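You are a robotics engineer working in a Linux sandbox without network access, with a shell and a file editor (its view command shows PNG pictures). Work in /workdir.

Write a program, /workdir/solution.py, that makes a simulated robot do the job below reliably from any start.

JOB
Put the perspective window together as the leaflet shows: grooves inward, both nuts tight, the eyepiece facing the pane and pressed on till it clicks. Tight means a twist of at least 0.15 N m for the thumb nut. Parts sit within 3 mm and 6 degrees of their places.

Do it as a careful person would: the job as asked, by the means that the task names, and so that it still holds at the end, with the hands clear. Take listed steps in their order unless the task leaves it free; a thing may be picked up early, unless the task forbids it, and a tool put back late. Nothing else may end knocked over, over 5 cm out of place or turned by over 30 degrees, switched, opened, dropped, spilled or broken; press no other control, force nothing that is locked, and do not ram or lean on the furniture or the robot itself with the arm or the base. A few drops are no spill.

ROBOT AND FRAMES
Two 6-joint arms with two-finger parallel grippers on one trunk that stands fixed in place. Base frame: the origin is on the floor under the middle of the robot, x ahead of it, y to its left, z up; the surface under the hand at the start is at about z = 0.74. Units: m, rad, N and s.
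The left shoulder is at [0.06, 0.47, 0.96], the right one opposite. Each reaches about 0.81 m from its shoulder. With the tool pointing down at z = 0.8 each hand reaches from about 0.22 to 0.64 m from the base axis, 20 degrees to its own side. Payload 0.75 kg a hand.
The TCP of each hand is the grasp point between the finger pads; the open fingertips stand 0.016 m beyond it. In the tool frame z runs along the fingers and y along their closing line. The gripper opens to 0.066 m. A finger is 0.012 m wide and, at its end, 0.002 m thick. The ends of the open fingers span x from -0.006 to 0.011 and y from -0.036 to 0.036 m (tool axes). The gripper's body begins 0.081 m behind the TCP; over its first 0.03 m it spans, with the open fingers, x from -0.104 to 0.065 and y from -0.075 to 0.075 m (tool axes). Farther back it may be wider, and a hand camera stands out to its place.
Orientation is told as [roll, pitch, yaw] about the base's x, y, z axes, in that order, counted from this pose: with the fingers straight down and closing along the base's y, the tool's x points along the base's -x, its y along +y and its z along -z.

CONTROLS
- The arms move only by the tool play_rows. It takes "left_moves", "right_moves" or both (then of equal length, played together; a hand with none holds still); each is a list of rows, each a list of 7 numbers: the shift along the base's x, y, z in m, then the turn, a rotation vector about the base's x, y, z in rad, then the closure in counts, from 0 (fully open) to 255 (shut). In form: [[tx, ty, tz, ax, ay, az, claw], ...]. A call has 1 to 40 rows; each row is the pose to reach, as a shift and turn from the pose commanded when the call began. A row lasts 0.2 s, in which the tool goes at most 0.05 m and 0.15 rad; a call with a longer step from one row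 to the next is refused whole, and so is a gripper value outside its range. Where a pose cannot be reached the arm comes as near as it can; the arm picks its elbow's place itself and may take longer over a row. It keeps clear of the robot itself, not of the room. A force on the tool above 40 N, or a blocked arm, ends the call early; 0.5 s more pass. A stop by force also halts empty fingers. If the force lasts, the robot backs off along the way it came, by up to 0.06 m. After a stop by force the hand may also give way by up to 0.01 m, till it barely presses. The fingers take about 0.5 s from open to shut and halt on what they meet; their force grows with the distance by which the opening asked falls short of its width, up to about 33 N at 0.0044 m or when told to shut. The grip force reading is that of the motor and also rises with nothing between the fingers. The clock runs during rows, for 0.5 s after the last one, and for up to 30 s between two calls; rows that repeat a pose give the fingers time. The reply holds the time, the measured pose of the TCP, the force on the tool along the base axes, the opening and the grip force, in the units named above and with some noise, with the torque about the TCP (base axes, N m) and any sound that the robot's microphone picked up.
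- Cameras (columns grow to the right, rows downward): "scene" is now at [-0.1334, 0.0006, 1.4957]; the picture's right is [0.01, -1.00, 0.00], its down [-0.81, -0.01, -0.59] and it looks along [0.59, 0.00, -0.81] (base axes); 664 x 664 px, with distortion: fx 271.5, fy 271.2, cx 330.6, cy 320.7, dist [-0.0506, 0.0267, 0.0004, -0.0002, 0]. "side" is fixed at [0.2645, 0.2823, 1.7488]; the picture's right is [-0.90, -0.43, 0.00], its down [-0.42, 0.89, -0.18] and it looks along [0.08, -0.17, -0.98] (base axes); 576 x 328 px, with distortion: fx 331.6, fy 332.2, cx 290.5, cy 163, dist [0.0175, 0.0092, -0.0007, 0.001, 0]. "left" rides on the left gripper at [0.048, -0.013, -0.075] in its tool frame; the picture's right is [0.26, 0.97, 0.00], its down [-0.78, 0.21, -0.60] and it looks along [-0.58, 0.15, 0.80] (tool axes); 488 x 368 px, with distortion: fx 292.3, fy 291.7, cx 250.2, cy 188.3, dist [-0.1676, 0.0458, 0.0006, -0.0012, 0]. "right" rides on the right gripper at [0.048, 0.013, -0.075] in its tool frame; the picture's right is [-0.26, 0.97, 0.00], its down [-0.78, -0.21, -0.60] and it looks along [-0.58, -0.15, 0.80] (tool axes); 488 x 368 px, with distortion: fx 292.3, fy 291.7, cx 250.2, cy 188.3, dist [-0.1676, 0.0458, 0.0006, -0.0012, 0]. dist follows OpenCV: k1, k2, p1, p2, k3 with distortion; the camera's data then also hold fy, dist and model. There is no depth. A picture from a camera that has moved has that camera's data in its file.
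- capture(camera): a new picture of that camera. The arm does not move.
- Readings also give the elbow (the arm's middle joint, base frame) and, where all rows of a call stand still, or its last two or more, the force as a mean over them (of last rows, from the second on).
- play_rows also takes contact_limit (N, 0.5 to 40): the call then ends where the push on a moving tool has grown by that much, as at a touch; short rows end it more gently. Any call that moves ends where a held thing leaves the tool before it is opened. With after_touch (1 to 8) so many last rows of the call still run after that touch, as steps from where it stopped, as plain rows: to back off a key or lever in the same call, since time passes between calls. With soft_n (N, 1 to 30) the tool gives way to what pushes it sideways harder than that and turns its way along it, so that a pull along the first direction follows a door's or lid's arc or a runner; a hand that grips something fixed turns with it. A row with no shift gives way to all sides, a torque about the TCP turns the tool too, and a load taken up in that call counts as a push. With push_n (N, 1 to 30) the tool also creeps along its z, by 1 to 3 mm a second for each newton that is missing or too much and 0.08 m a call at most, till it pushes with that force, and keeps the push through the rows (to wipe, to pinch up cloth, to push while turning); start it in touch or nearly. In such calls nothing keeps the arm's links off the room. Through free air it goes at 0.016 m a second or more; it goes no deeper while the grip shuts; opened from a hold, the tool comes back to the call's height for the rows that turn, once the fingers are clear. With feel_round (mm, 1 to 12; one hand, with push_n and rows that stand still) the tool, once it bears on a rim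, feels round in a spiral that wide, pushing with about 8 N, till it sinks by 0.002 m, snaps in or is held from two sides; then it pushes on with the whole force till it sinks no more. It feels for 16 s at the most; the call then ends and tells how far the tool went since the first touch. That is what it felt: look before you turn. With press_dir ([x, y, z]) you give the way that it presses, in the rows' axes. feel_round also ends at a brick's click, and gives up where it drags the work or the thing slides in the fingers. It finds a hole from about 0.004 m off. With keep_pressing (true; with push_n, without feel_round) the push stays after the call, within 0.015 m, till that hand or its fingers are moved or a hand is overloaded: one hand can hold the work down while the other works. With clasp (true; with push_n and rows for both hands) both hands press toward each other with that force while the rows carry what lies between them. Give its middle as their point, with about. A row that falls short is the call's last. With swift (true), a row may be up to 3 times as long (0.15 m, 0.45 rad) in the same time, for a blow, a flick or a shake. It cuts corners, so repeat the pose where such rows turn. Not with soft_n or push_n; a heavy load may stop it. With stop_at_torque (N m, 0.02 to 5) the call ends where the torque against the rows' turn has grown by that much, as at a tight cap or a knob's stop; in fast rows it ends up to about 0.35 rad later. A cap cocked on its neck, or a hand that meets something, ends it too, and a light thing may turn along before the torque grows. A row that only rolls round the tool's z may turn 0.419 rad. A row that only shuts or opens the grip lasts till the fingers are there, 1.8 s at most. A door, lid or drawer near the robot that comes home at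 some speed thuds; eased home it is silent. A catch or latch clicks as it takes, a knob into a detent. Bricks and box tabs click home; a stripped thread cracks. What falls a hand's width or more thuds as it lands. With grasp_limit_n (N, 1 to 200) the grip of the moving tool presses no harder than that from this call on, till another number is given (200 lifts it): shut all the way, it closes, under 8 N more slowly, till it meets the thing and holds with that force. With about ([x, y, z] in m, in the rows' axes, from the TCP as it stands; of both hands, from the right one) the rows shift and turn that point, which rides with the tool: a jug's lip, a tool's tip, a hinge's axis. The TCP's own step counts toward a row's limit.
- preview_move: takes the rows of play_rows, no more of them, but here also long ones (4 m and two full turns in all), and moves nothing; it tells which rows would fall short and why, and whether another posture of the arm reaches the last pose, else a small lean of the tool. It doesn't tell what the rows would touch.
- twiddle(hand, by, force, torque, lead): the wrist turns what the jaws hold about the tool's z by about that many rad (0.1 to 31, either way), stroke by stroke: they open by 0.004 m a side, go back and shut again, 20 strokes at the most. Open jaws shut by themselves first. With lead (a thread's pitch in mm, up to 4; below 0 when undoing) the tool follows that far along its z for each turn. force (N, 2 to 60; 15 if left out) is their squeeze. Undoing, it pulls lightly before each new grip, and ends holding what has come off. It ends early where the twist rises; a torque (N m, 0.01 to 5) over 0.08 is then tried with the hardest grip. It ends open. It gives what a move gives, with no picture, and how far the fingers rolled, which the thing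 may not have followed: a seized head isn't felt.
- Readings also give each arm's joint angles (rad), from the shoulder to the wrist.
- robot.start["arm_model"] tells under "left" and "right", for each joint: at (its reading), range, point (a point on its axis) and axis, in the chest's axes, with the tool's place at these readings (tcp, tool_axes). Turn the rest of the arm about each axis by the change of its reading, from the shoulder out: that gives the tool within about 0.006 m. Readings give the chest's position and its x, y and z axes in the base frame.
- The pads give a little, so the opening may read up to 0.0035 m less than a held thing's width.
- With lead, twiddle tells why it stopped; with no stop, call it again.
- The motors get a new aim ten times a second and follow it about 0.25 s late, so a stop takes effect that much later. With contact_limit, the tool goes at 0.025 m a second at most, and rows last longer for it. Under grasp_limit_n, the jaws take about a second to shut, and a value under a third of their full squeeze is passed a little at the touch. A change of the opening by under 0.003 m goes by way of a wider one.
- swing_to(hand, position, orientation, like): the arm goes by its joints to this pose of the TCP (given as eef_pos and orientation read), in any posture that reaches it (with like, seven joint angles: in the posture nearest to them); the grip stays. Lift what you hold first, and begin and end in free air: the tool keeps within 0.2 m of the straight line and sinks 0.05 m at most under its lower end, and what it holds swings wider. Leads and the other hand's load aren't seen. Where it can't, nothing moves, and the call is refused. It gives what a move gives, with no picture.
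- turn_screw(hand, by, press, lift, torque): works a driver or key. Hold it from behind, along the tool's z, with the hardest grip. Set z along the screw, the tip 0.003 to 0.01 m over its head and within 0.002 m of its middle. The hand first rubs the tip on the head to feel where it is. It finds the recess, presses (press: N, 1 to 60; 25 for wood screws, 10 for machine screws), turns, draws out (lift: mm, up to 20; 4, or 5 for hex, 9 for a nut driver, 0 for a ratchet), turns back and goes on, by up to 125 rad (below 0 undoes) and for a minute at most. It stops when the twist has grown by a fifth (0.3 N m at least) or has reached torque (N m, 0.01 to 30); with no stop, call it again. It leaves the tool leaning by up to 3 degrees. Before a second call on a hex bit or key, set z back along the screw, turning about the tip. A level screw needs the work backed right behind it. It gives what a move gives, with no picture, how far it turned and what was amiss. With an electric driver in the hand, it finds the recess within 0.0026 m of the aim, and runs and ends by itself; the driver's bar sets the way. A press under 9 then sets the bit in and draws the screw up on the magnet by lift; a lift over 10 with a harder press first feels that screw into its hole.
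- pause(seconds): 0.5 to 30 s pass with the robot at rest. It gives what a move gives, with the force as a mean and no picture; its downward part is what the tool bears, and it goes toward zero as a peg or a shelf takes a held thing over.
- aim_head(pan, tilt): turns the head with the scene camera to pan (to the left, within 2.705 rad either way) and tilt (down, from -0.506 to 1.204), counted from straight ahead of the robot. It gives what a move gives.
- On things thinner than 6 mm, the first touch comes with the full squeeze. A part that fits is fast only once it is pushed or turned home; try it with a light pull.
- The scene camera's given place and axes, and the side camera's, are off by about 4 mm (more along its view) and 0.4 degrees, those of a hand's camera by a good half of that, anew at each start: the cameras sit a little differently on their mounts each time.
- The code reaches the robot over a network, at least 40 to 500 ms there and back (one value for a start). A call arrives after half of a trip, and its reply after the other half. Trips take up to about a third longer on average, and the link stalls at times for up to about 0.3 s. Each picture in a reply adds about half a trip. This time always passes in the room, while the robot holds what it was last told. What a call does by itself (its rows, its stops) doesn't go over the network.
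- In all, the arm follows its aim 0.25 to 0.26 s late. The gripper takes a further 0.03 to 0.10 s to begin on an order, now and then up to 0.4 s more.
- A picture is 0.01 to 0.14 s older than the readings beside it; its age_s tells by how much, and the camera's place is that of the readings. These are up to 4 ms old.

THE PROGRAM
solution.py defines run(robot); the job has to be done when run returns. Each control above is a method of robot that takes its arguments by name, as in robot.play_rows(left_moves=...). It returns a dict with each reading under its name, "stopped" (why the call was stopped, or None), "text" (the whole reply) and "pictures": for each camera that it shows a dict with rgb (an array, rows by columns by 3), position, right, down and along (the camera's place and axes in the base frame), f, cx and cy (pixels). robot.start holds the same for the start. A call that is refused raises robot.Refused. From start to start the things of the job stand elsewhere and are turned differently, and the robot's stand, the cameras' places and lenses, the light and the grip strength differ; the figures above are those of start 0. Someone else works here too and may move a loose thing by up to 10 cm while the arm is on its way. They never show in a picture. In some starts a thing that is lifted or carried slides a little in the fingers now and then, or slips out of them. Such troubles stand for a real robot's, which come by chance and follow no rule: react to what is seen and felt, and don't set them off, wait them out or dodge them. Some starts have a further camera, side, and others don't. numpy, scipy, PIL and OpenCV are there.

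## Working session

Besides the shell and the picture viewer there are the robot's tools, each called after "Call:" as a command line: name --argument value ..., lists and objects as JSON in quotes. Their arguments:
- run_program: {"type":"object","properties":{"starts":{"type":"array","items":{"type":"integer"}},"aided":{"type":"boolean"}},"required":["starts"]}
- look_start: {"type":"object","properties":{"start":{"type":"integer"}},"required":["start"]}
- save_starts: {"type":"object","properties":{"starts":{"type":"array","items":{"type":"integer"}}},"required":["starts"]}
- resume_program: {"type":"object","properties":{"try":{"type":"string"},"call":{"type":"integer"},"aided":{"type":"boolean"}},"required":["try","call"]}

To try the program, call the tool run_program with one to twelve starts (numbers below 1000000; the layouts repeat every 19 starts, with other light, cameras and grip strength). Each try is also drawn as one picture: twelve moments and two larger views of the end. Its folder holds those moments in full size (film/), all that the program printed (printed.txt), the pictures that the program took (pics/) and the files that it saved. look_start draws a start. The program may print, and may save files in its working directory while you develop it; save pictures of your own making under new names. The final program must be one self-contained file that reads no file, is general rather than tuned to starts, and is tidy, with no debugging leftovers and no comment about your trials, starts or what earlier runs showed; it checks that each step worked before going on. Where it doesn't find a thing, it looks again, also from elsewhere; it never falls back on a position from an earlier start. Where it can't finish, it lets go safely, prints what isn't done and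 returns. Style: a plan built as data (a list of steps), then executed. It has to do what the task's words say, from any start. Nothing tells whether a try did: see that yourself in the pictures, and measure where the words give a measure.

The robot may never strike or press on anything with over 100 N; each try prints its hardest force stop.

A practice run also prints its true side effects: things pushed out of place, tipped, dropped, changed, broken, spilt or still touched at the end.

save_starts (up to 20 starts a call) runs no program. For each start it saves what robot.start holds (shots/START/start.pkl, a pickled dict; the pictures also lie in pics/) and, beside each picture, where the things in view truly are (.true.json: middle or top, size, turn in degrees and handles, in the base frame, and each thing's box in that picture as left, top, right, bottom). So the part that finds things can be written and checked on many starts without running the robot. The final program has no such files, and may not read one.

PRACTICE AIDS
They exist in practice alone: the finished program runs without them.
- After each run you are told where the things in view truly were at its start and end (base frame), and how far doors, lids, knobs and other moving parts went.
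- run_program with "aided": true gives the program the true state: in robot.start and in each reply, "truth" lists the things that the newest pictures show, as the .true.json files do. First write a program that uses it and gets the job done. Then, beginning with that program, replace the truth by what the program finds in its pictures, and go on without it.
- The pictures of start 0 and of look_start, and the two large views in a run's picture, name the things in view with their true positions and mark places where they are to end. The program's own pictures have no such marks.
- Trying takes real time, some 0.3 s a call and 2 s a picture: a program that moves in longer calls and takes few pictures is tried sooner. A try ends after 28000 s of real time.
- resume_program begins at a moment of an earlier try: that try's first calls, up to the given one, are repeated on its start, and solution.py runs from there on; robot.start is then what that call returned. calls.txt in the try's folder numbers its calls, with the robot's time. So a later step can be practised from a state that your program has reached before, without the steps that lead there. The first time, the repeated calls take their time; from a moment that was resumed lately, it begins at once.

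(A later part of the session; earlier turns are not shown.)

Call:
run_program --starts '[137,140,142,143,145,148,149,138,147,139,141,136]' --aided true

```text
start 137: the program ran to its end; ended at 1538 s after 628 calls; force stops 0; side effects: none; picture: runs/038_start137/film.png
truly, at the start (base frame, m): window base middle [0.521, -0.043, 0.751], turned 123.0 degrees; grooved upright middle [0.482, 0.25, 0.825], turned -179.0 degrees; grooved upright middle [0.483, 0.195, 0.825], turned -179.0 degrees; grid pane middle [0.553, -0.363, 0.805], turned -110.0 degrees; top rail middle [0.42, -0.324, 0.759], turned -89.0 degrees; sight post middle [0.362, 0.016, 0.769], turned 120.0 degrees; thumb nut middle [0.403, 0.32, 0.747], turned 72.0 degrees; thumb nut middle [0.345, 0.069, 0.747], turned 84.0 degrees; eyepiece middle [0.314, -0.136, 0.76], turned -67.0 degrees; upright holder middle [0.483, 0.195, 0.751], turned -89.0 degrees; rail rest middle [0.42, -0.324, 0.747], turned -89.0 degrees; pane holder middle [0.553, -0.363, 0.753], turned -110.0 degrees
truly, at the end (base frame, m): window base middle [0.409, -0.041, 0.751], turned 91.0 degrees; grooved upright middle [0.359, 0.034, 0.825], turned -91.0 degrees; grooved upright middle [0.363, -0.118, 0.825], turned 89.0 degrees; grid pane middle [0.361, -0.042, 0.821], turned -88.0 degrees; top rail middle [0.36, -0.041, 0.887], turned -89.0 degrees; sight post middle [0.461, -0.039, 0.777], turned 92.0 degrees; thumb nut middle [0.359, 0.037, 0.899], turned -28.0 degrees; thumb nut middle [0.363, -0.121, 0.899], turned -70.0 degrees; eyepiece middle [0.461, -0.039, 0.816], turned 92.0 degrees; rail rest middle [0.42, -0.324, 0.747], turned -89.0 degrees; pane holder middle [0.552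, -0.363, 0.753], turned -110.0 degrees; upright holder middle [0.482, 0.196, 0.751], turned -89.0 degrees
start the second nut: the nut 1 is not where it was
The perspective window is done 12 t 1538.1

start 140: the program ran to its end; ended at 1402 s after 526 calls; force stops 0; side effects: none; picture: runs/038_start140/film.png
truly, at the start (base frame, m): window base middle [0.447, 0.043, 0.751], turned 48.0 degrees; grooved upright middle [0.401, 0.422, 0.825], turned -169.0 degrees; grooved upright middle [0.412, 0.369, 0.825], turned -169.0 degrees; grid pane middle [0.511, -0.237, 0.805], turned -85.0 degrees; top rail middle [0.343, -0.322, 0.759], turned -72.0 degrees; sight post middle [0.292, 0.041, 0.769], turned 129.0 degrees; thumb nut middle [0.501, 0.227, 0.747], turned -86.0 degrees; thumb nut middle [0.546, 0.304, 0.747], turned -70.0 degrees; eyepiece middle [0.615, 0.102, 0.76], turned 125.0 degrees; upright holder middle [0.412, 0.369, 0.751], turned -79.0 degrees; rail rest middle [0.343, -0.322, 0.747], turned -72.0 degrees; pane holder middle [0.511, -0.237, 0.753], turned -85.0 degrees; leaflet middle [0.783, 0.124, 0.873], turned -84.0 degrees
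truly, at the end (base frame, m): window base middle [0.443, 0.045, 0.751], turned 47.0 degrees; grooved upright middle [0.356, 0.023, 0.825], turned 44.0 degrees; grooved upright middle [0.46, 0.133, 0.825], turned -136.0 degrees; grid pane middle [0.408, 0.077, 0.821], turned -133.0 degrees; top rail middle [0.408, 0.078, 0.887], turned 47.0 degrees; sight post middle [0.481, 0.01, 0.777], turned -43.0 degrees; thumb nut middle [0.463, 0.136, 0.899], turned -103.0 degrees; thumb nut middle [0.354, 0.021, 0.899], turned -122.0 degrees; eyepiece middle [0.481, 0.01, 0.816], turned 46.0 degrees; upright holder middle [0.412, 0.369, 0.751], turned -79.0 degrees; rail rest middle [0.343, -0.322, 0.747], turned -72.0 degrees; pane holder middle [0.51, -0.237, 0.753], turned -85.0 degrees
stand the second upright in the base: the eyepiece is not where it was
The perspective window is done 12 t 1401.2

start 142: the program ran to its end; ended at 1101 s after 469 calls; force stops 0; side effects: none; picture: runs/038_start142/film.png
truly, at the start (base frame, m): window base middle [0.489, -0.027, 0.751], turned -79.0 degrees; grooved upright middle [0.534, 0.387, 0.825], turned 172.0 degrees; grooved upright middle [0.526, 0.333, 0.825], turned 172.0 degrees; grid pane middle [0.465, -0.302, 0.805], turned -85.0 degrees; top rail middle [0.344, -0.288, 0.759], turned -70.0 degrees; sight post middle [0.348, 0.463, 0.769], turned -31.0 degrees; thumb nut middle [0.43, 0.366, 0.747], turned -68.0 degrees; thumb nut middle [0.333, 0.132, 0.747], turned 13.0 degrees; eyepiece middle [0.585, -0.229, 0.76], turned 115.0 degrees; rail rest middle [0.344, -0.288, 0.747], turned -70.0 degrees; pane holder middle [0.465, -0.302, 0.753], turned -85.0 degrees; leaflet middle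 [0.732, -0.04, 0.873], turned -90.0 degrees; upright holder middle [0.526, 0.333, 0.751], turned -98.0 degrees
truly, at the end (base frame, m): window base middle [0.452, 0.036, 0.751], turned 34.0 degrees; grooved upright middle [0.356, 0.028, 0.84], turned 36.0 degrees; grooved upright middle [0.486, 0.116, 0.826], turned -146.0 degrees; grid pane middle [0.419, 0.072, 0.821], turned -146.0 degrees; top rail middle [0.421, 0.073, 0.895], turned -146.0 degrees; sight post middle [0.348, 0.463, 0.769], turned -31.0 degrees; thumb nut middle [0.363, 0.319, 0.747], turned -73.0 degrees; thumb nut middle [0.333, 0.132, 0.747], turned 13.0 degrees; eyepiece middle [0.585, -0.229, 0.76], turned 115.0 degrees; rail rest middle [0.344, -0.288, 0.747], turned -70.0 degrees; pane holder middle [0.465, -0.302, 0.753], turned -85.0 degrees; upright holder middle [0.528, 0.332, 0.751], turned -97.0 degrees
start the first nut: the nut 1 cannot be held over its place
start the first nut: the nut 1 cannot be held over its place
start the first nut: the nut 1 and the base are not seen well enough
start the first nut: the nut 1 cannot be held over its place
not done 6 t 1074.4

start 143: the program ran to its end; ended at 1426 s after 604 calls; force stops 0; side effects: none; picture: runs/038_start143/film.png
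truly, at the start (base frame, m): window base middle [0.499, -0.076, 0.751], turned -89.0 degrees; grooved upright middle [0.463, 0.264, 0.825], turned 153.0 degrees; grooved upright middle [0.438, 0.215, 0.825], turned 153.0 degrees; grid pane middle [0.576, -0.312, 0.805], turned -66.0 degrees; top rail middle [0.365, -0.338, 0.759], turned -52.0 degrees; sight post middle [0.323, -0.102, 0.769], turned 48.0 degrees; thumb nut middle [0.334, 0.36, 0.747], turned 107.0 degrees; thumb nut middle [0.446, 0.34, 0.747], turned 35.0 degrees; eyepiece middle [0.545, 0.08, 0.76], turned 47.0 degrees; upright holder middle [0.438, 0.215, 0.751], turned -117.0 degrees; rail rest middle [0.365, -0.338, 0.747], turned -52.0 degrees; pane holder middle [0.576, -0.312, 0.753], turned -66.0 degrees
truly, at the end (base frame, m): window base middle [0.441, -0.029, 0.751], turned 48.0 degrees; grooved upright middle [0.354, -0.053, 0.825], turned 45.0 degrees; grooved upright middle [0.456, 0.06, 0.825], turned -135.0 degrees; grid pane middle [0.405, 0.003, 0.821], turned 48.0 degrees; top rail middle [0.405, 0.004, 0.887], turned 48.0 degrees; sight post middle [0.479, -0.064, 0.777], turned 47.0 degrees; thumb nut middle [0.352, -0.055, 0.899], turned 171.0 degrees; thumb nut middle [0.459, 0.062, 0.899], turned -13.0 degrees; eyepiece middle [0.479, -0.064, 0.816], turned 48.0 degrees; rail rest middle [0.365, -0.338, 0.747], turned -52.0 degrees; upright holder middle [0.436, 0.216, 0.751], turned -118.0 degrees; pane holder middle [0.575, -0.313, 0.753], turned -66.0 degrees
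start the second nut: the nut 2 is not where it was
The perspective window is done 12 t 1426.4

start 145: the program ran to its end; ended at 1299 s after 511 calls; force stops 0; side effects: none; picture: runs/038_start145/film.png
truly, at the start (base frame, m): window base middle [0.526, -0.01, 0.751], turned -179.0 degrees; grooved upright middle [0.308, 0.298, 0.825], turned -143.0 degrees; grooved upright middle [0.341, 0.254, 0.825], turned -143.0 degrees; grid pane middle [0.465, -0.351, 0.805], turned -62.0 degrees; top rail middle [0.334, -0.323, 0.759], turned -90.0 degrees; sight post middle [0.459, -0.132, 0.769], turned -90.0 degrees; thumb nut middle [0.351, 0.014, 0.747], turned 52.0 degrees; thumb nut middle [0.469, 0.332, 0.747], turned -21.0 degrees; eyepiece middle [0.281, -0.241, 0.76], turned -165.0 degrees; rail rest middle [0.334, -0.323, 0.747], turned -90.0 degrees; upright holder middle [0.341, 0.254, 0.751], turned -53.0 degrees; pane holder middle [0.465, -0.351, 0.753], turned -62.0 degrees; leaflet middle [0.761, -0.098, 0.873], turned -85.0 degrees
truly, at the end (base frame, m): window base middle [0.397, -0.061, 0.751], turned 126.0 degrees; grooved upright middle [0.314, -0.027, 0.825], turned -57.0 degrees; grooved upright middle [0.403, -0.15, 0.825], turned 123.0 degrees; grid pane middle [0.358, -0.089, 0.821], turned -54.0 degrees; top rail middle [0.358, -0.089, 0.887], turned -54.0 degrees; sight post middle [0.439, -0.031, 0.777], turned -54.0 degrees; thumb nut middle [0.405, -0.153, 0.899], turned 42.0 degrees; thumb nut middle [0.312, -0.025, 0.899], turned -58.0 degrees; eyepiece middle [0.439, -0.031, 0.816], turned 126.0 degrees; rail rest middle [0.334, -0.323, 0.747], turned -90.0 degrees; pane holder middle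 [0.465, -0.352, 0.753], turned -63.0 degrees; upright holder middle [0.342, 0.254, 0.751], turned -53.0 degrees
lay the rail over the studs: the eyepiece is not where it was
The perspective window is done 12 t 1298.6

start 148: the program ran to its end; ended at 1240 s after 505 calls; force stops 0; side effects: none; picture: runs/038_start148/film.png
truly, at the start (base frame, m): window base middle [0.485, -0.069, 0.751], turned 36.0 degrees; grooved upright middle [0.417, 0.356, 0.825], turned 171.0 degrees; grooved upright middle [0.409, 0.301, 0.825], turned 171.0 degrees; grid pane middle [0.471, -0.338, 0.805], turned -56.0 degrees; top rail middle [0.344, -0.302, 0.759], turned -89.0 degrees; sight post middle [0.293, 0.262, 0.769], turned -50.0 degrees; thumb nut middle [0.511, 0.464, 0.747], turned 104.0 degrees; thumb nut middle [0.326, 0.114, 0.747], turned -117.0 degrees; eyepiece middle [0.292, -0.116, 0.76], turned 173.0 degrees; rail rest middle [0.344, -0.302, 0.747], turned -89.0 degrees; upright holder middle [0.409, 0.301, 0.751], turned -99.0 degrees; pane holder middle [0.471, -0.338, 0.753], turned -56.0 degrees
truly, at the end (base frame, m): window base middle [0.401, 0.0, 0.751], turned 31.0 degrees; grooved upright middle [0.311, 0.001, 0.825], turned 29.0 degrees; grooved upright middle [0.44, 0.08, 0.825], turned -151.0 degrees; grid pane middle [0.375, 0.04, 0.821], turned -149.0 degrees; top rail middle [0.375, 0.041, 0.887], turned 31.0 degrees; sight post middle [0.427, -0.045, 0.777], turned -149.0 degrees; thumb nut middle [0.308, 0.0, 0.899], turned 7.0 degrees; thumb nut middle [0.443, 0.082, 0.899], turned -171.0 degrees; eyepiece middle [0.427, -0.045, 0.816], turned -149.0 degrees; rail rest middle [0.344, -0.302,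 0.747], turned -89.0 degrees; upright holder middle [0.408, 0.301, 0.751], turned -98.0 degrees; pane holder middle [0.469, -0.339, 0.753], turned -56.0 degrees
The perspective window is done 12 t 1239.2

start 149: the program ran to its end; ended at 1359 s after 555 calls; force stops 0; side effects: none; picture: runs/038_start149/film.png
truly, at the start (base frame, m): window base middle [0.466, 0.118, 0.751], turned -97.0 degrees; grooved upright middle [0.388, 0.39, 0.825], turned -154.0 degrees; grooved upright middle [0.413, 0.341, 0.825], turned -154.0 degrees; grid pane middle [0.47, -0.225, 0.805], turned -93.0 degrees; top rail middle [0.338, -0.262, 0.759], turned -103.0 degrees; sight post middle [0.294, 0.014, 0.769], turned 97.0 degrees; thumb nut middle [0.225, -0.078, 0.747], turned 64.0 degrees; thumb nut middle [0.256, 0.108, 0.747], turned -130.0 degrees; eyepiece middle [0.338, 0.002, 0.76], turned -149.0 degrees; upright holder middle [0.413, 0.341, 0.751], turned -64.0 degrees; rail rest middle [0.338, -0.262, 0.747], turned -103.0 degrees; pane holder middle [0.47, -0.225, 0.753], turned -93.0 degrees
truly, at the end (base frame, m): window base middle [0.386, 0.026, 0.751], turned -103.0 degrees; grooved upright middle [0.416, -0.058, 0.826], turned 74.0 degrees; grooved upright middle [0.45, 0.089, 0.826], turned -105.0 degrees; grid pane middle [0.433, 0.016, 0.822], turned 77.0 degrees; top rail middle [0.433, 0.015, 0.887], turned 77.0 degrees; sight post middle [0.336, 0.038, 0.777], turned -13.0 degrees; thumb nut middle [0.415, -0.061, 0.899], turned -54.0 degrees; thumb nut middle [0.451, 0.092, 0.899], turned -94.0 degrees; eyepiece middle [0.336, 0.038, 0.816], turned -103.0 degrees; upright holder middle [0.412, 0.341, 0.751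], turned -64.0 degrees; rail rest middle [0.338, -0.262, 0.747], turned -103.0 degrees; pane holder middle [0.469, -0.225, 0.753], turned -94.0 degrees
The perspective window is done 12 t 1358.5

start 138: the program ran to its end; ended at 1246 s after 509 calls; force stops 0; side effects: none; picture: runs/038_start138/film.png
truly, at the start (base frame, m): window base middle [0.459, 0.129, 0.751], turned -16.0 degrees; grooved upright middle [0.317, 0.446, 0.825], turned -177.0 degrees; grooved upright middle [0.32, 0.392, 0.825], turned -177.0 degrees; grid pane middle [0.538, -0.213, 0.805], turned -121.0 degrees; top rail middle [0.33, -0.199, 0.759], turned -111.0 degrees; sight post middle [0.505, 0.444, 0.769], turned -124.0 degrees; thumb nut middle [0.498, 0.54, 0.747], turned -36.0 degrees; thumb nut middle [0.29, 0.142, 0.747], turned 176.0 degrees; eyepiece middle [0.422, -0.111, 0.76], turned 82.0 degrees; upright holder middle [0.32, 0.392, 0.751], turned -87.0 degrees; rail rest middle [0.33, -0.199, 0.747], turned -111.0 degrees; pane holder middle [0.538, -0.213, 0.753], turned -121.0 degrees
truly, at the end (base frame, m): window base middle [0.381, 0.052, 0.751], turned 35.0 degrees; grooved upright middle [0.291, 0.047, 0.825], turned 33.0 degrees; grooved upright middle [0.416, 0.135, 0.825], turned -148.0 degrees; grid pane middle [0.353, 0.091, 0.821], turned -144.0 degrees; top rail middle [0.354, 0.091, 0.887], turned 35.0 degrees; sight post middle [0.411, 0.009, 0.777], turned -145.0 degrees; thumb nut middle [0.418, 0.136, 0.899], turned -145.0 degrees; thumb nut middle [0.289, 0.045, 0.899], turned -169.0 degrees; eyepiece middle [0.411, 0.009, 0.816], turned 35.0 degrees; upright holder middle [0.32, 0.392, 0.751], turned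 -86.0 degrees; rail rest middle [0.33, -0.199, 0.747], turned -111.0 degrees; pane holder middle [0.536, -0.213, 0.753], turned -121.0 degrees
The perspective window is done 12 t 1246.3

start 147: the program ran to its end; ended at 567 s after 251 calls; force stops 0; side effects: none; picture: runs/038_start147/film.png
truly, at the start (base frame, m): window base middle [0.466, -0.087, 0.751], turned 68.0 degrees; grooved upright middle [0.512, 0.353, 0.825], turned -155.0 degrees; grooved upright middle [0.536, 0.303, 0.825], turned -155.0 degrees; grid pane middle [0.463, -0.387, 0.805], turned -98.0 degrees; top rail middle [0.343, -0.384, 0.759], turned -63.0 degrees; sight post middle [0.46, 0.143, 0.769], turned -1.0 degrees; thumb nut middle [0.354, 0.133, 0.747], turned 145.0 degrees; thumb nut middle [0.502, 0.16, 0.747], turned -121.0 degrees; eyepiece middle [0.269, -0.096, 0.76], turned -126.0 degrees; upright holder middle [0.536, 0.303, 0.751], turned -65.0 degrees; rail rest middle [0.343, -0.384, 0.747], turned -63.0 degrees; pane holder middle [0.463, -0.387, 0.753], turned -98.0 degrees; leaflet middle [0.732, 0.028, 0.873], turned -92.0 degrees
truly, at the end (base frame, m): window base middle [0.399, -0.035, 0.751], turned 92.0 degrees; grooved upright middle [0.512, 0.353, 0.825], turned -155.0 degrees; grooved upright middle [0.6, 0.504, 0.817], turned 180.0 degrees; grid pane middle [0.463, -0.387, 0.805], turned -98.0 degrees; top rail middle [0.343, -0.384, 0.759], turned -63.0 degrees; sight post middle [0.46, 0.143, 0.769], turned -1.0 degrees; thumb nut middle [0.354, 0.133, 0.747], turned 145.0 degrees; thumb nut middle [0.502, 0.16, 0.747], turned -121.0 degrees; eyepiece middle [0.269, -0.096, 0.76], turned -126.0 degrees;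 rail rest middle [0.343, -0.384, 0.747], turned -63.0 degrees; pane holder middle [0.463, -0.387, 0.753], turned -98.0 degrees; upright holder middle [0.535, 0.303, 0.751], turned -65.0 degrees
stand the first upright in the base: the upright 1 does not enter
stand the first upright in the base: a move is out of reach
stand the first upright in the base: a move is out of reach
stand the first upright in the base: a move is out of reach
not done 2 t 535.3

start 139: the program ran to its end; ended at 1301 s after 534 calls; force stops 0; side effects: none; picture: runs/038_start139/film.png
truly, at the start (base frame, m): window base middle [0.4, -0.013, 0.751], turned 96.0 degrees; grooved upright middle [0.426, 0.348, 0.825], turned -173.0 degrees; grooved upright middle [0.432, 0.293, 0.825], turned -173.0 degrees; grid pane middle [0.447, -0.311, 0.805], turned -101.0 degrees; top rail middle [0.304, -0.343, 0.759], turned -113.0 degrees; sight post middle [0.627, 0.153, 0.769], turned -174.0 degrees; thumb nut middle [0.495, 0.161, 0.747], turned 35.0 degrees; thumb nut middle [0.27, 0.072, 0.747], turned 73.0 degrees; eyepiece middle [0.549, -0.05, 0.76], turned 53.0 degrees; upright holder middle [0.432, 0.293, 0.751], turned -83.0 degrees; pane holder middle [0.447, -0.311, 0.753], turned -101.0 degrees; rail rest middle [0.304, -0.343, 0.747], turned -113.0 degrees
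truly, at the end (base frame, m): window base middle [0.4, 0.005, 0.751], turned 91.0 degrees; grooved upright middle [0.352, 0.08, 0.826], turned -92.0 degrees; grooved upright middle [0.353, -0.071, 0.826], turned 88.0 degrees; grid pane middle [0.352, 0.004, 0.822], turned -89.0 degrees; top rail middle [0.352, 0.004, 0.887], turned 91.0 degrees; sight post middle [0.452, 0.006, 0.777], turned 90.0 degrees; thumb nut middle [0.353, -0.074, 0.899], turned 16.0 degrees; thumb nut middle [0.352, 0.083, 0.899], turned 94.0 degrees; eyepiece middle [0.452, 0.006, 0.816], turned 91.0 degrees; rail rest middle [0.304, -0.343, 0.747], turned -113.0 degrees; pane holder middle [0.446, -0.311, 0.753], turned -101.0 degrees; upright holder middle [0.431, 0.294, 0.751], turned -83.0 degrees
stand the second upright in the base: the upright 2 and the base are not seen well enough
The perspective window is done 12 t 1301.0

start 141: the program ran to its end; ended at 1328 s after 521 calls; force stops 0; side effects: none; picture: runs/038_start141/film.png
truly, at the start (base frame, m): window base middle [0.488, 0.001, 0.751], turned -170.0 degrees; grooved upright middle [0.516, 0.338, 0.825], turned -146.0 degrees; grooved upright middle [0.547, 0.292, 0.825], turned -146.0 degrees; grid pane middle [0.447, -0.337, 0.805], turned -55.0 degrees; top rail middle [0.281, -0.2, 0.759], turned -91.0 degrees; sight post middle [0.3, 0.097, 0.769], turned -70.0 degrees; thumb nut middle [0.339, 0.5, 0.747], turned 14.0 degrees; thumb nut middle [0.432, 0.134, 0.747], turned 133.0 degrees; eyepiece middle [0.499, -0.175, 0.76], turned -48.0 degrees; rail rest middle [0.281, -0.2, 0.747], turned -91.0 degrees; upright holder middle [0.547, 0.292, 0.751], turned -56.0 degrees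; pane holder middle [0.447, -0.337, 0.753], turned -55.0 degrees
truly, at the end (base frame, m): window base middle [0.345, 0.054, 0.751], turned 90.0 degrees; grooved upright middle [0.297, -0.022, 0.825], turned 89.0 degrees; grooved upright middle [0.296, 0.13, 0.825], turned -93.0 degrees; grid pane middle [0.297, 0.053, 0.821], turned -90.0 degrees; top rail middle [0.297, 0.054, 0.887], turned 91.0 degrees; sight post middle [0.397, 0.054, 0.777], turned 0.0 degrees; thumb nut middle [0.297, 0.133, 0.899], turned -110.0 degrees; thumb nut middle [0.297, -0.025, 0.899], turned 54.0 degrees; eyepiece middle [0.397, 0.054, 0.816], turned 90.0 degrees; pane holder middle [0.445, -0.339, 0.753], turned -56.0 degrees; rail rest middle [0.281, -0.2, 0.747], turned -91.0 degrees; upright holder middle [0.545, 0.293, 0.751], turned -56.0 degrees
The perspective window is done 12 t 1327.2

start 136: the program ran to its end; ended at 490 s after 173 calls; force stops 3, the hardest at 40 N; side effects: none; picture: runs/038_start136/film.png
truly, at the start (base frame, m): window base middle [0.444, 0.099, 0.751], turned -83.0 degrees; grooved upright middle [0.505, 0.446, 0.825], turned 176.0 degrees; grooved upright middle [0.501, 0.391, 0.825], turned 176.0 degrees; grid pane middle [0.614, -0.251, 0.805], turned -94.0 degrees; top rail middle [0.487, -0.264, 0.759], turned -119.0 degrees; sight post middle [0.655, 0.352, 0.769], turned 84.0 degrees; thumb nut middle [0.529, 0.506, 0.747], turned 53.0 degrees; thumb nut middle [0.591, 0.153, 0.747], turned -68.0 degrees; eyepiece middle [0.436, -0.131, 0.76], turned -25.0 degrees; rail rest middle [0.487, -0.264, 0.747], turned -119.0 degrees; upright holder middle [0.501, 0.391, 0.751], turned -94.0 degrees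; pane holder middle [0.614, -0.251, 0.753], turned -94.0 degrees
truly, at the end (base frame, m): window base middle [0.407, 0.08, 0.751], turned 75.0 degrees; grooved upright middle [0.505, 0.446, 0.825], turned 176.0 degrees; grooved upright middle [0.501, 0.391, 0.825], turned 176.0 degrees; grid pane middle [0.614, -0.251, 0.805], turned -94.0 degrees; top rail middle [0.487, -0.264, 0.759], turned -119.0 degrees; sight post middle [0.655, 0.352, 0.769], turned 84.0 degrees; thumb nut middle [0.529, 0.506, 0.747], turned 53.0 degrees; thumb nut middle [0.591, 0.153, 0.747], turned -68.0 degrees; eyepiece middle [0.378, -0.226, 0.76], turned 90.0 degrees; upright holder middle [0.501, 0.391, 0.751], turned -94.0 degrees; rail rest middle [0.487, -0.264, 0.747], turned -119.0 degrees
set the base within reach: the hands were stopped at the base
set the base within reach: the hands were stopped at the base
set the base within reach: the hands were stopped at the base
set the base within reach: row 1 steps farther than a row can; nothing moved
not done 1 t 473.5
```

```bash
cd /workdir; cut -c1-220 runs/038_start136/debug.txt; echo; sed -n '/checkpoint 2/,$p' runs/038_start147/debug.txt | cut -c1-170 | head -90
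```

```text
== checkpoint 0 call 2 t 2.1
** find the parts True base [444.  99.] -83 est [-1.1 -3.3 14.8] real 95 cpu 15
== checkpoint 1 call 14 t 40.1
stand inf 4.809870299753575 [400.  50.] 90.0
   felt [439.5 101.2] -82 [ 14.7 -13.2 899.4] -12.3 [749.3 750.6] [-7.8, 19.3, 8.1] [-1.4, -16.6, 10.2]
   felt [439.1  80.6] -31 [-11.3  -1.9   6.7] -20.2 [747.9 751. ] [-15.1, 20.3, 8.3] [-1.5, -18.6, 3.7]
   felt [431.4  81.9] -32 [-4.1  0.8 31.2] -19.1 [748.3 751.5] [-0.7, -2.8, -3.5] [17.0, -1.3, -4.3]
   felt [432.1  85.4] -30 [-2.9 -2.4 -4.6] -19.7 [748.4 751.5] [-7.3, 6.3, -1.7] [-1.5, -19.8, 3.2]
stand inf 4.831397513146083 [420.  50.] 90.0
   felt [431.5  88.3] -27 [  3.  -17.7 912.1] -7.2 [752.  748.6] [-2.4, 15.9, 6.1] [-13.9, -22.5, 5.5]
   felt [433.7  74.1] 22 [-8.   0.  59.4] -10.9 [753.2 747.5] [7.7, 6.0, -0.2] [-7.4, -23.0, 5.7]
   felt [431.   70.6] 23 [-4.2  2.2 43.2] -10.5 [753.2 747.8] [5.5, 4.3, -0.3] [17.6, 2.1, -7.1]
   felt [425.7  69.7] 27 [  1.1   1.  -22.6] -10.5 [752.3 749.9] [5.5, 2.4, -1.6] [-0.4, -18.1, 1.4]
stand inf 3.5698605343006506 [420.  50.] 90.0
move eyepiece right [ 375. -225.] 0.9191523216893933 0.82736235429454
   felt [428.   70.4] 31 [ -17.4  -13.3 1027.8] -12.0 [754.4 748.7] [22.3, -1.6, -3.2] [-15.4, -12.5, 7.9]
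   [242.6] play_rows {} stopped: stopped in row 20 (right hand): the force on the tool passed its limit at 40 N (the readings are from after the stop); the commanded pose is now the measured one | stops so far: 1, the ha
set the base within reach: the hands were stopped at the base
** set the base within reach False base [407.  74.] 73 est [   1.8  -20.7 -728.9] real 373 cpu 55
== checkpoint 1 call 80 t 242.6
stand 5.837553088631221 3.3755063579168523 [420.  50.] 90.0
   felt [401.7  76. ] 74 [-19.9 -24.8 282.2] -8.9 [749.3 749. ] [-1.3, 14.9, 6.1] [-9.3, -18.6, 7.3]
   [324.8] play_rows {} stopped: stopped in row 11 (right hand): the force on the tool passed its limit at 40 N (the readings are from after the stop); the commanded pose is now the measured one | stops so far: 2, the ha
set the base within reach: the hands were stopped at the base
** set the base within reach False base [408.  74.] 72 est [-0.8  5.3 28.9] real 480 cpu 74
== checkpoint 1 call 109 t 324.8
stand 6.095131635239532 3.3834175466489933 [420.  50.] 90.0
   felt [403.3  76.8] 73 [-20.6 -24.  304.7] -8.6 [749.8 749.3] [-0.9, 16.5, 6.1] [-8.3, -16.0, 8.1]
   [396.3] play_rows {} stopped: stopped in row 11 (right hand): the force on the tool passed its limit at 40 N (the readings are from after the stop); the commanded pose is now the measured one | stops so far: 3, the ha
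set the base within reach: the hands were stopped at the base
** set the base within reach False base [410.  74.] 72 est [-0.5  6.4 10.2] real 567 cpu 89
== checkpoint 1 call 136 t 396.3
stand 6.009795159419428 3.384325377048598 [420.  50.] 90.0
   felt [405.4  76.9] 72 [-21.1 -22.2 312.1] -8.7 [750.3 749.1] [-4.2, 18.2, 6.2] [-8.5, -16.9, 8.4]
   felt [405.8  76.3] 72 [-20.6 -21.7 316.6] -8.7 [750.6 749. ] [0.5, 24.0, 2.9] [-27.3, -22.0, 14.9]
   felt [405.7  76.3] 72 [-20.5 -21.8 316.8] -8.5 [750.6 748.9] [2.1, 22.3, 6.0] [-27.2, -23.5, 16.0]
   felt [405.8  76.3] 72 [-20.6 -21.6 316.3] -8.5 [750.6 748.9] [-0.4, 24.1, 5.2] [-28.0, -23.0, 14.7]
set the base within reach: row 1 steps farther than a row can; nothing moved
** set the base within reach False base [410.  74.] 71 est [ 0.7  4.6 16.5] real 651 cpu 101
not done 1 t 473.5

== checkpoint 2 call 32 t 94.9
carry upright 1 left 0.39 [-0.6  0.  -0.8]
upright 1:0.66/1 base:0.78/1 [-3.2  1.9 18.3] [111.7 114.3   4.2] [0.4 0.2 0.2 2.3 3.6 4. ]
     at [-3.5 -0.3 13.7] [103.1 117.7   3.6] 
     at [-2.4 -2.  13.4] [103.1 119.6  -1.3] 
     at [ 0.2 -3.3 12.6] [109.7 117.    3.3] 
     at [ 1.9 -4.6 11.8] [104.5 110.    3.7] 
     at [ 3.2 -5.8 11.8] [ 94.  105.6  -7.7] 
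     at [ 3.2 -7.1 11.3] [ 90.8 104.7  -2.3] 
     at [-0.6 -4.8 13.6] [-1.6 11.2 -2.2] 
upright 1:0.60/3 base:0.75/0 [-3.5 -0.2 14.4] [ 44.7  33.2 -18.9] [0.5 0.4 0.2 2.4 3.6 4.5]
   ends [-3.4 -0.1 14.9 -3.4 -0.1 14.9]
upright 1:0.66/1 base:0.77/0 [-3.2  2.8 18.3] [111.  113.2  -2.4] [0.4 0.3 0.2 2.1 3.5 4.1]
     at [-3.2  1.  13.7] [105.6 118.5  -1.3] 
     at [-2.   0.7 13.7] [108.1 118.3  -8. ] 
     at [-0.7 -0.1 12.9] [109.4 113.7   0.9] 
     at [-0.3 -1.1 12.8] [102.5 113.4  -8.8] 
     at [ 1.2 -2.1 12.2] [103.8 108.7  -1.9] 
     at [ 3.4 -5.3 11.5] [ 91.3 104.6 -13.4] 
     at [-0.5 -1.7 13.6] [ 3.2  9.6 -5.8] 
upright 1:0.62/1 base:0.76/0 [-3.1 -0.5 14.2] [ 8.9 33.5 -6.6] [0.5 0.3 0.2 2.2 3.4 4.4]
   ends [-3.  -0.5 14.5 -3.  -0.5 14.5]
upright 1:0.64/1 base:0.77/0 [-4.1  2.1 18.9] [109.7 118.1  -2.2] [0.4 0.3 0.2 2.1 3.5 4.1]
upright 1:0.68/1 base:0.76/0 [-3.5  2.8 18.1] [111.8 112.4  -3.9] [0.4 0.2 0.2 2.  3.4 3.8]
     at [-4.1  2.1 13.8] [106.4 121.7  -5.2] 
     at [-3.8  1.6 13.7] [106.4 121.7  -5.2] 
     at [-2.6  0.8 13.8] [106.3 118.8  -5.1] 
     at [ 1.  -1.2 12.6] [110.1 112.    0.3] 
     at [ 0.3 -2.5 12.6] [106.2 112.   -4.1] 
     at [-0.4 -5.3 12.2] [ 97.1 115.2   0.1] 
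upright 1:0.71/1 base:0.83/1 [-1.1  3.3 17. ] [107.  102.5  -7.1] [0.3 0.2 0.2 1.7 3.3 3.4]
upright 1:0.71/0 base:0.84/0 [-3.7  2.6 19.1] [110.1 113.2   0.3] [0.3 0.2 0.2 1.6 3.2 3.1]
     at [-2.8 -0.1 13.7] [107.7 116.8   4.1] 
     at [-2.7 -0.  13.5] [107.8 118.6  -2.9] 
     at [-0.9 -0.  13. ] [109.6 114.6  -5.7] 
     at [-0.3 -0.7 12.8] [109.3 111.9   3.3] 
     at [-0.3 -2.9 12.3] [100.2 113.7  -5.1] 
     at [ 3.  -3.3 11.5] [100.1 103.7  -5.9] 
     at [ 0.3 -0.8 13. ] [-1.   8.  -1.4] 
upright 1:0.69/0 base:0.83/0 [-3.7 -0.5 14.1] [ 1.1 42.2  2.2] [0.3 0.2 0.2 1.6 3.  3.8]
   ends [-3.7 -0.5 14.4 -3.7 -0.5 14.4]
upright 1:0.72/1 base:0.83/0 [-3.6  3.  18.2] [115.2 114.8   2. ] [0.3 0.2 0.2 1.6 3.2 3.3]
     at [-3.1  1.6 13.8] [107.7 116.2  -0.8] 
     at [-2.9  1.2 13.5] [107.7 121.1  -5.6] 
     at [ 0.3  0.1 13.1] [107.7 111.1  -9.6] 
     at [ 0.6 -0.  13. ] [109.3 109.2  -3.5] 
     at [ 1.1 -1.8 12.6] [103.2 107.3  -5.2] 
     at [ 2.  -3.  12.1] [ 97.2 104.3  -8.9] 
stand the first upright in the base: the upright 1 does not enter
** stand the first upright in the base False base [402. -40.] 94 est [-3.8  2.2  2.9] real 564 cpu 79
== checkpoint 2 call 140 t 316.9
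upright 1:0.67/1 base:0.82/1 [-1.5  3.1 17.6] [113.1 105.6  -5.4] [0.3 0.2 0.2 1.9 3.1 3.4]
upright 1:0.68/1 base:0.81/0 [-2.8  3.5 15.5] [113.9 112.2   3.8] [0.3 0.2 0.2 1.7 3.2 3.2]
upright 1:0.66/0 base:0.80/0 [-4.2  2.4 16.9] [109.6 114.3  -0.7] [0.3 0.2 0.2 1.6 2.9 3.2]
     at [-3.   0.3 13.8] [107.3 116.   -0.1] 
     at [-2.4 -0.4 13.3] [103.8 120.9  -7. ] 
     at [3.1 0.9 6.4] [111.6  98.   -0.8] 
stand the first upright in the base: a move is out of reach
** stand the first upright in the base False base [402. -40.] 94 est [-4.1  3.   0.4] real 694 cpu 92
== checkpoint 2 call 182 t 407.0
upright 1:0.69/1 base:0.77/0 [-3.  -1.8 17.9] [-111.4  114.9   -0.3] [0.2 0.2 0.2 1.6 2.7 3.4]
     at [-1.7 -0.7 13.3] [-106.7  111.8    0.5] 
     at [-1.4 -0.6 13.2] [-113.8  117.     4.3] 
     at [-0.1  0.3 12.9] [-113.9  113.8   -4.9] 
     at [ 0.3  1.3 12.8] [-111.4  112.8    3. ] 
     at [ 1.5  2.3 12.5] [-106.3  107.4    2.3] 
     at [ 1.2  2.2 12.5] [-105.2  109.5    0.1] 
upright 1:0.69/0 base:0.79/0 [-3.3 -2.1 18.6] [-110.9  112.    -2.8] [0.2 0.1 0.2 1.5 2.6 3.3]
     at [-3.1 -4.  13.7] [-117.4  115.7    1. ] 
     at [-1.6 -2.4 13.5] [-116.1  123.2    5.3] 
     at [ 1.3 -0.2  9.5] [-110.5  108.1   -0.2] 
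stand the first upright in the base: a move is out of reach
** stand the first upright in the base False base [400. -36.] 93 est [-3.5  2.8 -9.5] real 822 cpu 107
== checkpoint 2 call 222 t 491.7
stand the first upright in the base: a move is out of reach
** stand the first upright in the base False base [399. -35.] 92 est [-3.1  3.5 -6.6] real 891 cpu 116
not done 2 t 535.3
```

```bash
cd /workdir; sed -n '/checkpoint 4/,$p' runs/038_start142/debug.txt | cut -c1-170 | head -90
```

```text
== checkpoint 4 call 155 t 407.0
carry pane right 0.32 [ 0.3  0.  -1. ]
pane:0.69/0 base:0.72/0 [  5.2  -0.1 125.4] [  0.8 -66.3   0.4] [0.4 0.3 0.3 2.7 2.6 2.5]
     at [  4.9  -0.3 115.3] [ -2.9 -63.6  -0.3] 
     at [ -0.8   0.1 109.8] [ -1.  -47.6   0.5] 
pane:0.68/0 base:0.71/0 [ -1.   -0.3 112.8] [  0.5 -61.1   2.4] [0.4 0.3 0.3 2.6 2.8 2.4]
     at [ -0.4  -0.4 109.5] [ -1.4 -68.2   2.8] 
pane:0.67/0 base:0.71/1 [ -0.1  -0.4 109.6] [ -1.3 -65.    2.4] [0.5 0.4 0.3 3.3 2.9 3. ]
   ends [ -0.4   0.  119.4  -0.1  -0.4 109.2]
pane:0.71/0 base:0.77/1 [  5.7  -0.1 128.2] [  2.  -64.7   1.1] [0.5 0.4 0.3 3.3 2.7 2.9]
pane:0.69/0 base:0.72/0 [  4.7  -0.1 124.7] [  3.  -58.7   0.3] [0.4 0.3 0.3 2.7 2.6 2.5]
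     at [  4.3   1.6 117.2] [  1.9 -62.9   1.2] 
     at [ -1.5   1.4 110. ] [  1.9 -54.   -2.3] 
pane:0.68/0 base:0.72/0 [ -1.8  -0.1 114.3] [ -1.7 -54.1  -0.9] [0.4 0.3 0.3 2.6 2.7 2.4]
     at [ -1.9   2.4 104.7] [  6.2 -59.2  -0.6] 
pane:0.67/0 base:0.73/0 [ -1.7   2.3 104.8] [  6.7 -58.9  -0.9] [0.5 0.4 0.3 3.3 3.  2.9]
   ends [ -2.    2.1 113.7  -1.7   2.3 104.4]
     at [ -1.   -1.3 101.2] [-1.1  6.6  1.8] 
pane:0.67/0 base:0.70/1 [ -0.3  -1.3 101.4] [-0.1  8.6  2.1] [0.5 0.4 0.4 3.3 3.1 3. ]
   ends [ -0.3  -1.  100.1  -0.3  -1.3 101.4]
     at [ 0.5 -1.3 -0.1] [ 0.2 -3.  -3.7] 
     at [ 0.8 -0.6 -0.2] [ 3.9 -4.  -2.6] 
     at [ 0.9 -1.1 -0.1] [-3.8 -2.   2.1] 
   sits pane:0.62/2 base:0.67/0 [ 0.4 -0.6 -0.   7.5  1.8 -2.9] [0.5 0.4 0.6 3.8 4.7 3.8]
** slide the pane down the grooves True base [435. -17.] 50 est [ 3.5  6.4 24.4] pane [ 1.2 -1.3  0. ] 180 real 854 cpu 105
== checkpoint 5 call 228 t 569.4
carry rail right 0.13 [ 0.3  0.  -1. ]
   MOVED rail [-1.6 -0.5  0.2 -3.3  1.7  7.6] 0.75 0.84
rail:0.67/1 base:0.65/0 [ 0.3  0.7 25.9] [ 2.6 -2.9 -3.3] [0.3 0.2 0.2 5.8 2.1 1.8]
     at [-1.1  0.4 16.3] [-0.9  2.7  8.4] 
rail:0.68/3 base:0.67/0 [-0.5  0.4 16.8] [ -0.3 -62.2  12.7] [0.3 0.2 0.2 6.8 2.2 1.9]
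   ends [-0.7  1.4 21.7 -0.4 -0.6 11.9]
rail:0.62/1 base:0.64/0 [ 0.6 -0.3 24.8] [ 2.6 -2.7  2.1] [0.3 0.2 0.2 5.7 2.2 1.8]
     at [ 0.2 -0.6 17. ] [-1.3  3.3 -3.5] 
rail:0.66/3 base:0.64/0 [ 1.  -0.5 16.9] [-2.5  5.  -3.1] [0.3 0.2 0.2 6.9 2.2 1.9]
   ends [ 1.  -0.7 16.5  1.  -0.2 17.3]
     at [2.  0.5 0.6] [-0.2 -3.9  2.6] 
     at [0.8 0.  0.1] [0.7 1.1 2.8] 
     at [1.2 0.  0.1] [ 0.7 -0.9  2.8] 
   sits rail:0.69/1 base:0.73/0 [  0.1  -0.3  -0.4 -13.1  -0.7  -3.3] [ 0.4  0.5  0.5 10.6  4.8  4.8]
** lay the rail over the studs True base [435. -17.] 50 est [ 3.5  6.5 24.3] rail [1.4 0.1 0. ] 180 real 973 cpu 123
== checkpoint 6 call 269 t 661.6
carry nut 1 left 0.3 [ 0.4 -0.  -0.9]
   MOVED nut 1 [   0.4   -0.2    1.2    4.5 -103.7   -7.4] 0.45 0.88
nut 1:0.94/6 base:0.96/3 [-0.5  0.4 19.4] [  5.6 -10.5  -4.5] [ 0.3  0.3  0.3  9.3  8.5 33.6]
nut 1:0.95/5 base:0.95/1 [ 3.2  2.1 20.3] [12.  -5.5 -3.3] [ 0.3  0.3  0.2  8.1  8.6 33.4]
nut 1:0.93/10 base:0.96/0 [ 0.7  0.6 20.1] [ 8.2 -4.7 -0.5] [ 0.3  0.3  0.2  7.6  8.6 33.4]
nut 1:0.90/1 base:0.95/0 [ 0.9  0.1 20.2] [  6.7 -14.5  -0.7] [ 0.3  0.3  0.2  7.   8.5 33.4]
nut 1:0.90/4 base:0.96/0 [ 1.3  0.9 20. ] [ 7.3  6.7 -1.1] [ 0.3  0.3  0.2  6.7  8.9 33.4]
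start the first nut: the nut 1 cannot be held over its place
** start the first nut False base [435. -18.] 51 est [ 3.6  6.9 14.5] rail [-0.6  0.4  0. ] -180 real 1104 cpu 137
== checkpoint 6 call 324 t 780.7
   MOVED nut 1 [  -1.4    1.9   -2.5    7.3 -108.6    0.8] 0.52 0.79
   MOVED nut 1 [ -1.2   0.3   1.8  12.2 169.6  -1.7] 0.42 0.78
nut 1:0.73/1 base:0.94/0 [-1.4 -0.6 20.8] [  4.9 174.1  -1.6] [ 0.4  0.4  0.3 10.9  9.8 36.8]
   MOVED nut 1 [ -3.4  -0.1   3.7  -6.6 408.8  -5.9] 0.31 0.87
nut 1:0.56/0 base:0.94/0 [-4.9 -3.4 18.7] [-18.3 422.7  -3.7] [ 0.4  0.4  0.3 14.7 12.5 38.2]
nut 1:0.52/4 base:0.93/0 [ 1.6 -2.9 13.1] [ -2.4 -11.9  -3.4] [ 0.5  0.4  0.7 14.5 23.7 38.2]
nut 1:0.53/2 base:0.92/0 [-1.9 -1.5 14.3] [-5.9 28.9  6. ] [ 0.5  0.3  0.6 14.2 24.  38.3]
nut 1:0.49/0 base:0.92/1 [-3.   1.5 22. ] [-8.7 12.1  2.5] [ 0.5  0.4  0.7 14.1 24.  38.4]
start the first nut: the nut 1 cannot be held over its place
** start the first nut False base [452.  36.] 34 est [-0.1  8.4 14.7] rail [-7.5  1.7  1. ] 179 real 1264 cpu 152
== checkpoint 6 call 376 t 895.2
nut 1:0.52/0 base:0.95/0 [-6.4  7.8 37. ] [-16.2  15.9  64.8] [ 0.7  0.6  1.8 14.  19.  39.1]
nut 1:0.52/0 base:0.82/0 [-6.6  8.  37. ] [-16.   18.   64.9] [ 0.7  0.6  1.8 14.  19.  39.1]
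nut 1:0.52/0 base:0.97/0 [-6.7  7.9 36.7] [-16.   18.1  65.1] [ 0.7  0.7  1.8 14.1 19.  39.1]
nut 1:0.52/0 base:0.80/0 [-6.6  8.  36.6] [-16.5  18.7  65. ] [ 0.8  0.7  1.8 14.1 19.  39.1]
start the first nut: the nut 1 and the base are not seen well enough
** start the first nut False base [452.  36.] 34 est [ 0.1  8.8 11. ] rail [-6.7  1.1  0. ] 179 real 1356 cpu 169
== checkpoint 6 call 402 t 954.1
   MOVED nut 1 [ -6.3   0.2   3.1   3.4 417.8  -3.2] 0.25 0.98
nut 1:0.70/1 base:0.95/0 [ 1.5  1.5 25.2] [ 16.9 -27.1   2.4] [ 0.5  0.4  0.3 10.1  8.5 40.4]
nut 1:0.71/2 base:0.94/1 [ 0.7  3.7 24.5] [ 24.3 -11.8   1.6] [ 0.4  0.3  0.3  8.3  8.5 40.5]
nut 1:0.71/2 base:0.94/1 [ 1.   2.7 24.4] [ 23.4 -20.2   4.6] [ 0.4  0.3  0.3  7.5  8.6 40.5]
nut 1:0.71/1 base:0.94/0 [ 1.1  2.7 24.5] [ 21.6 -11.2   3.5] [ 0.4  0.3  0.3  7.   8.9 40.6]
nut 1:0.72/1 base:0.94/0 [ 1.3  1.9 24.5] [20.2 -9.5  4.2] [ 0.4  0.3  0.3  6.7  8.3 40.7]
start the first nut: the nut 1 cannot be held over its place
** start the first nut False base [452.  36.] 34 est [0.2 7.9 6.1] rail [-7.8 -0.5  1. ] 180 real 1552 cpu 185
not done 6 t 1074.4
```

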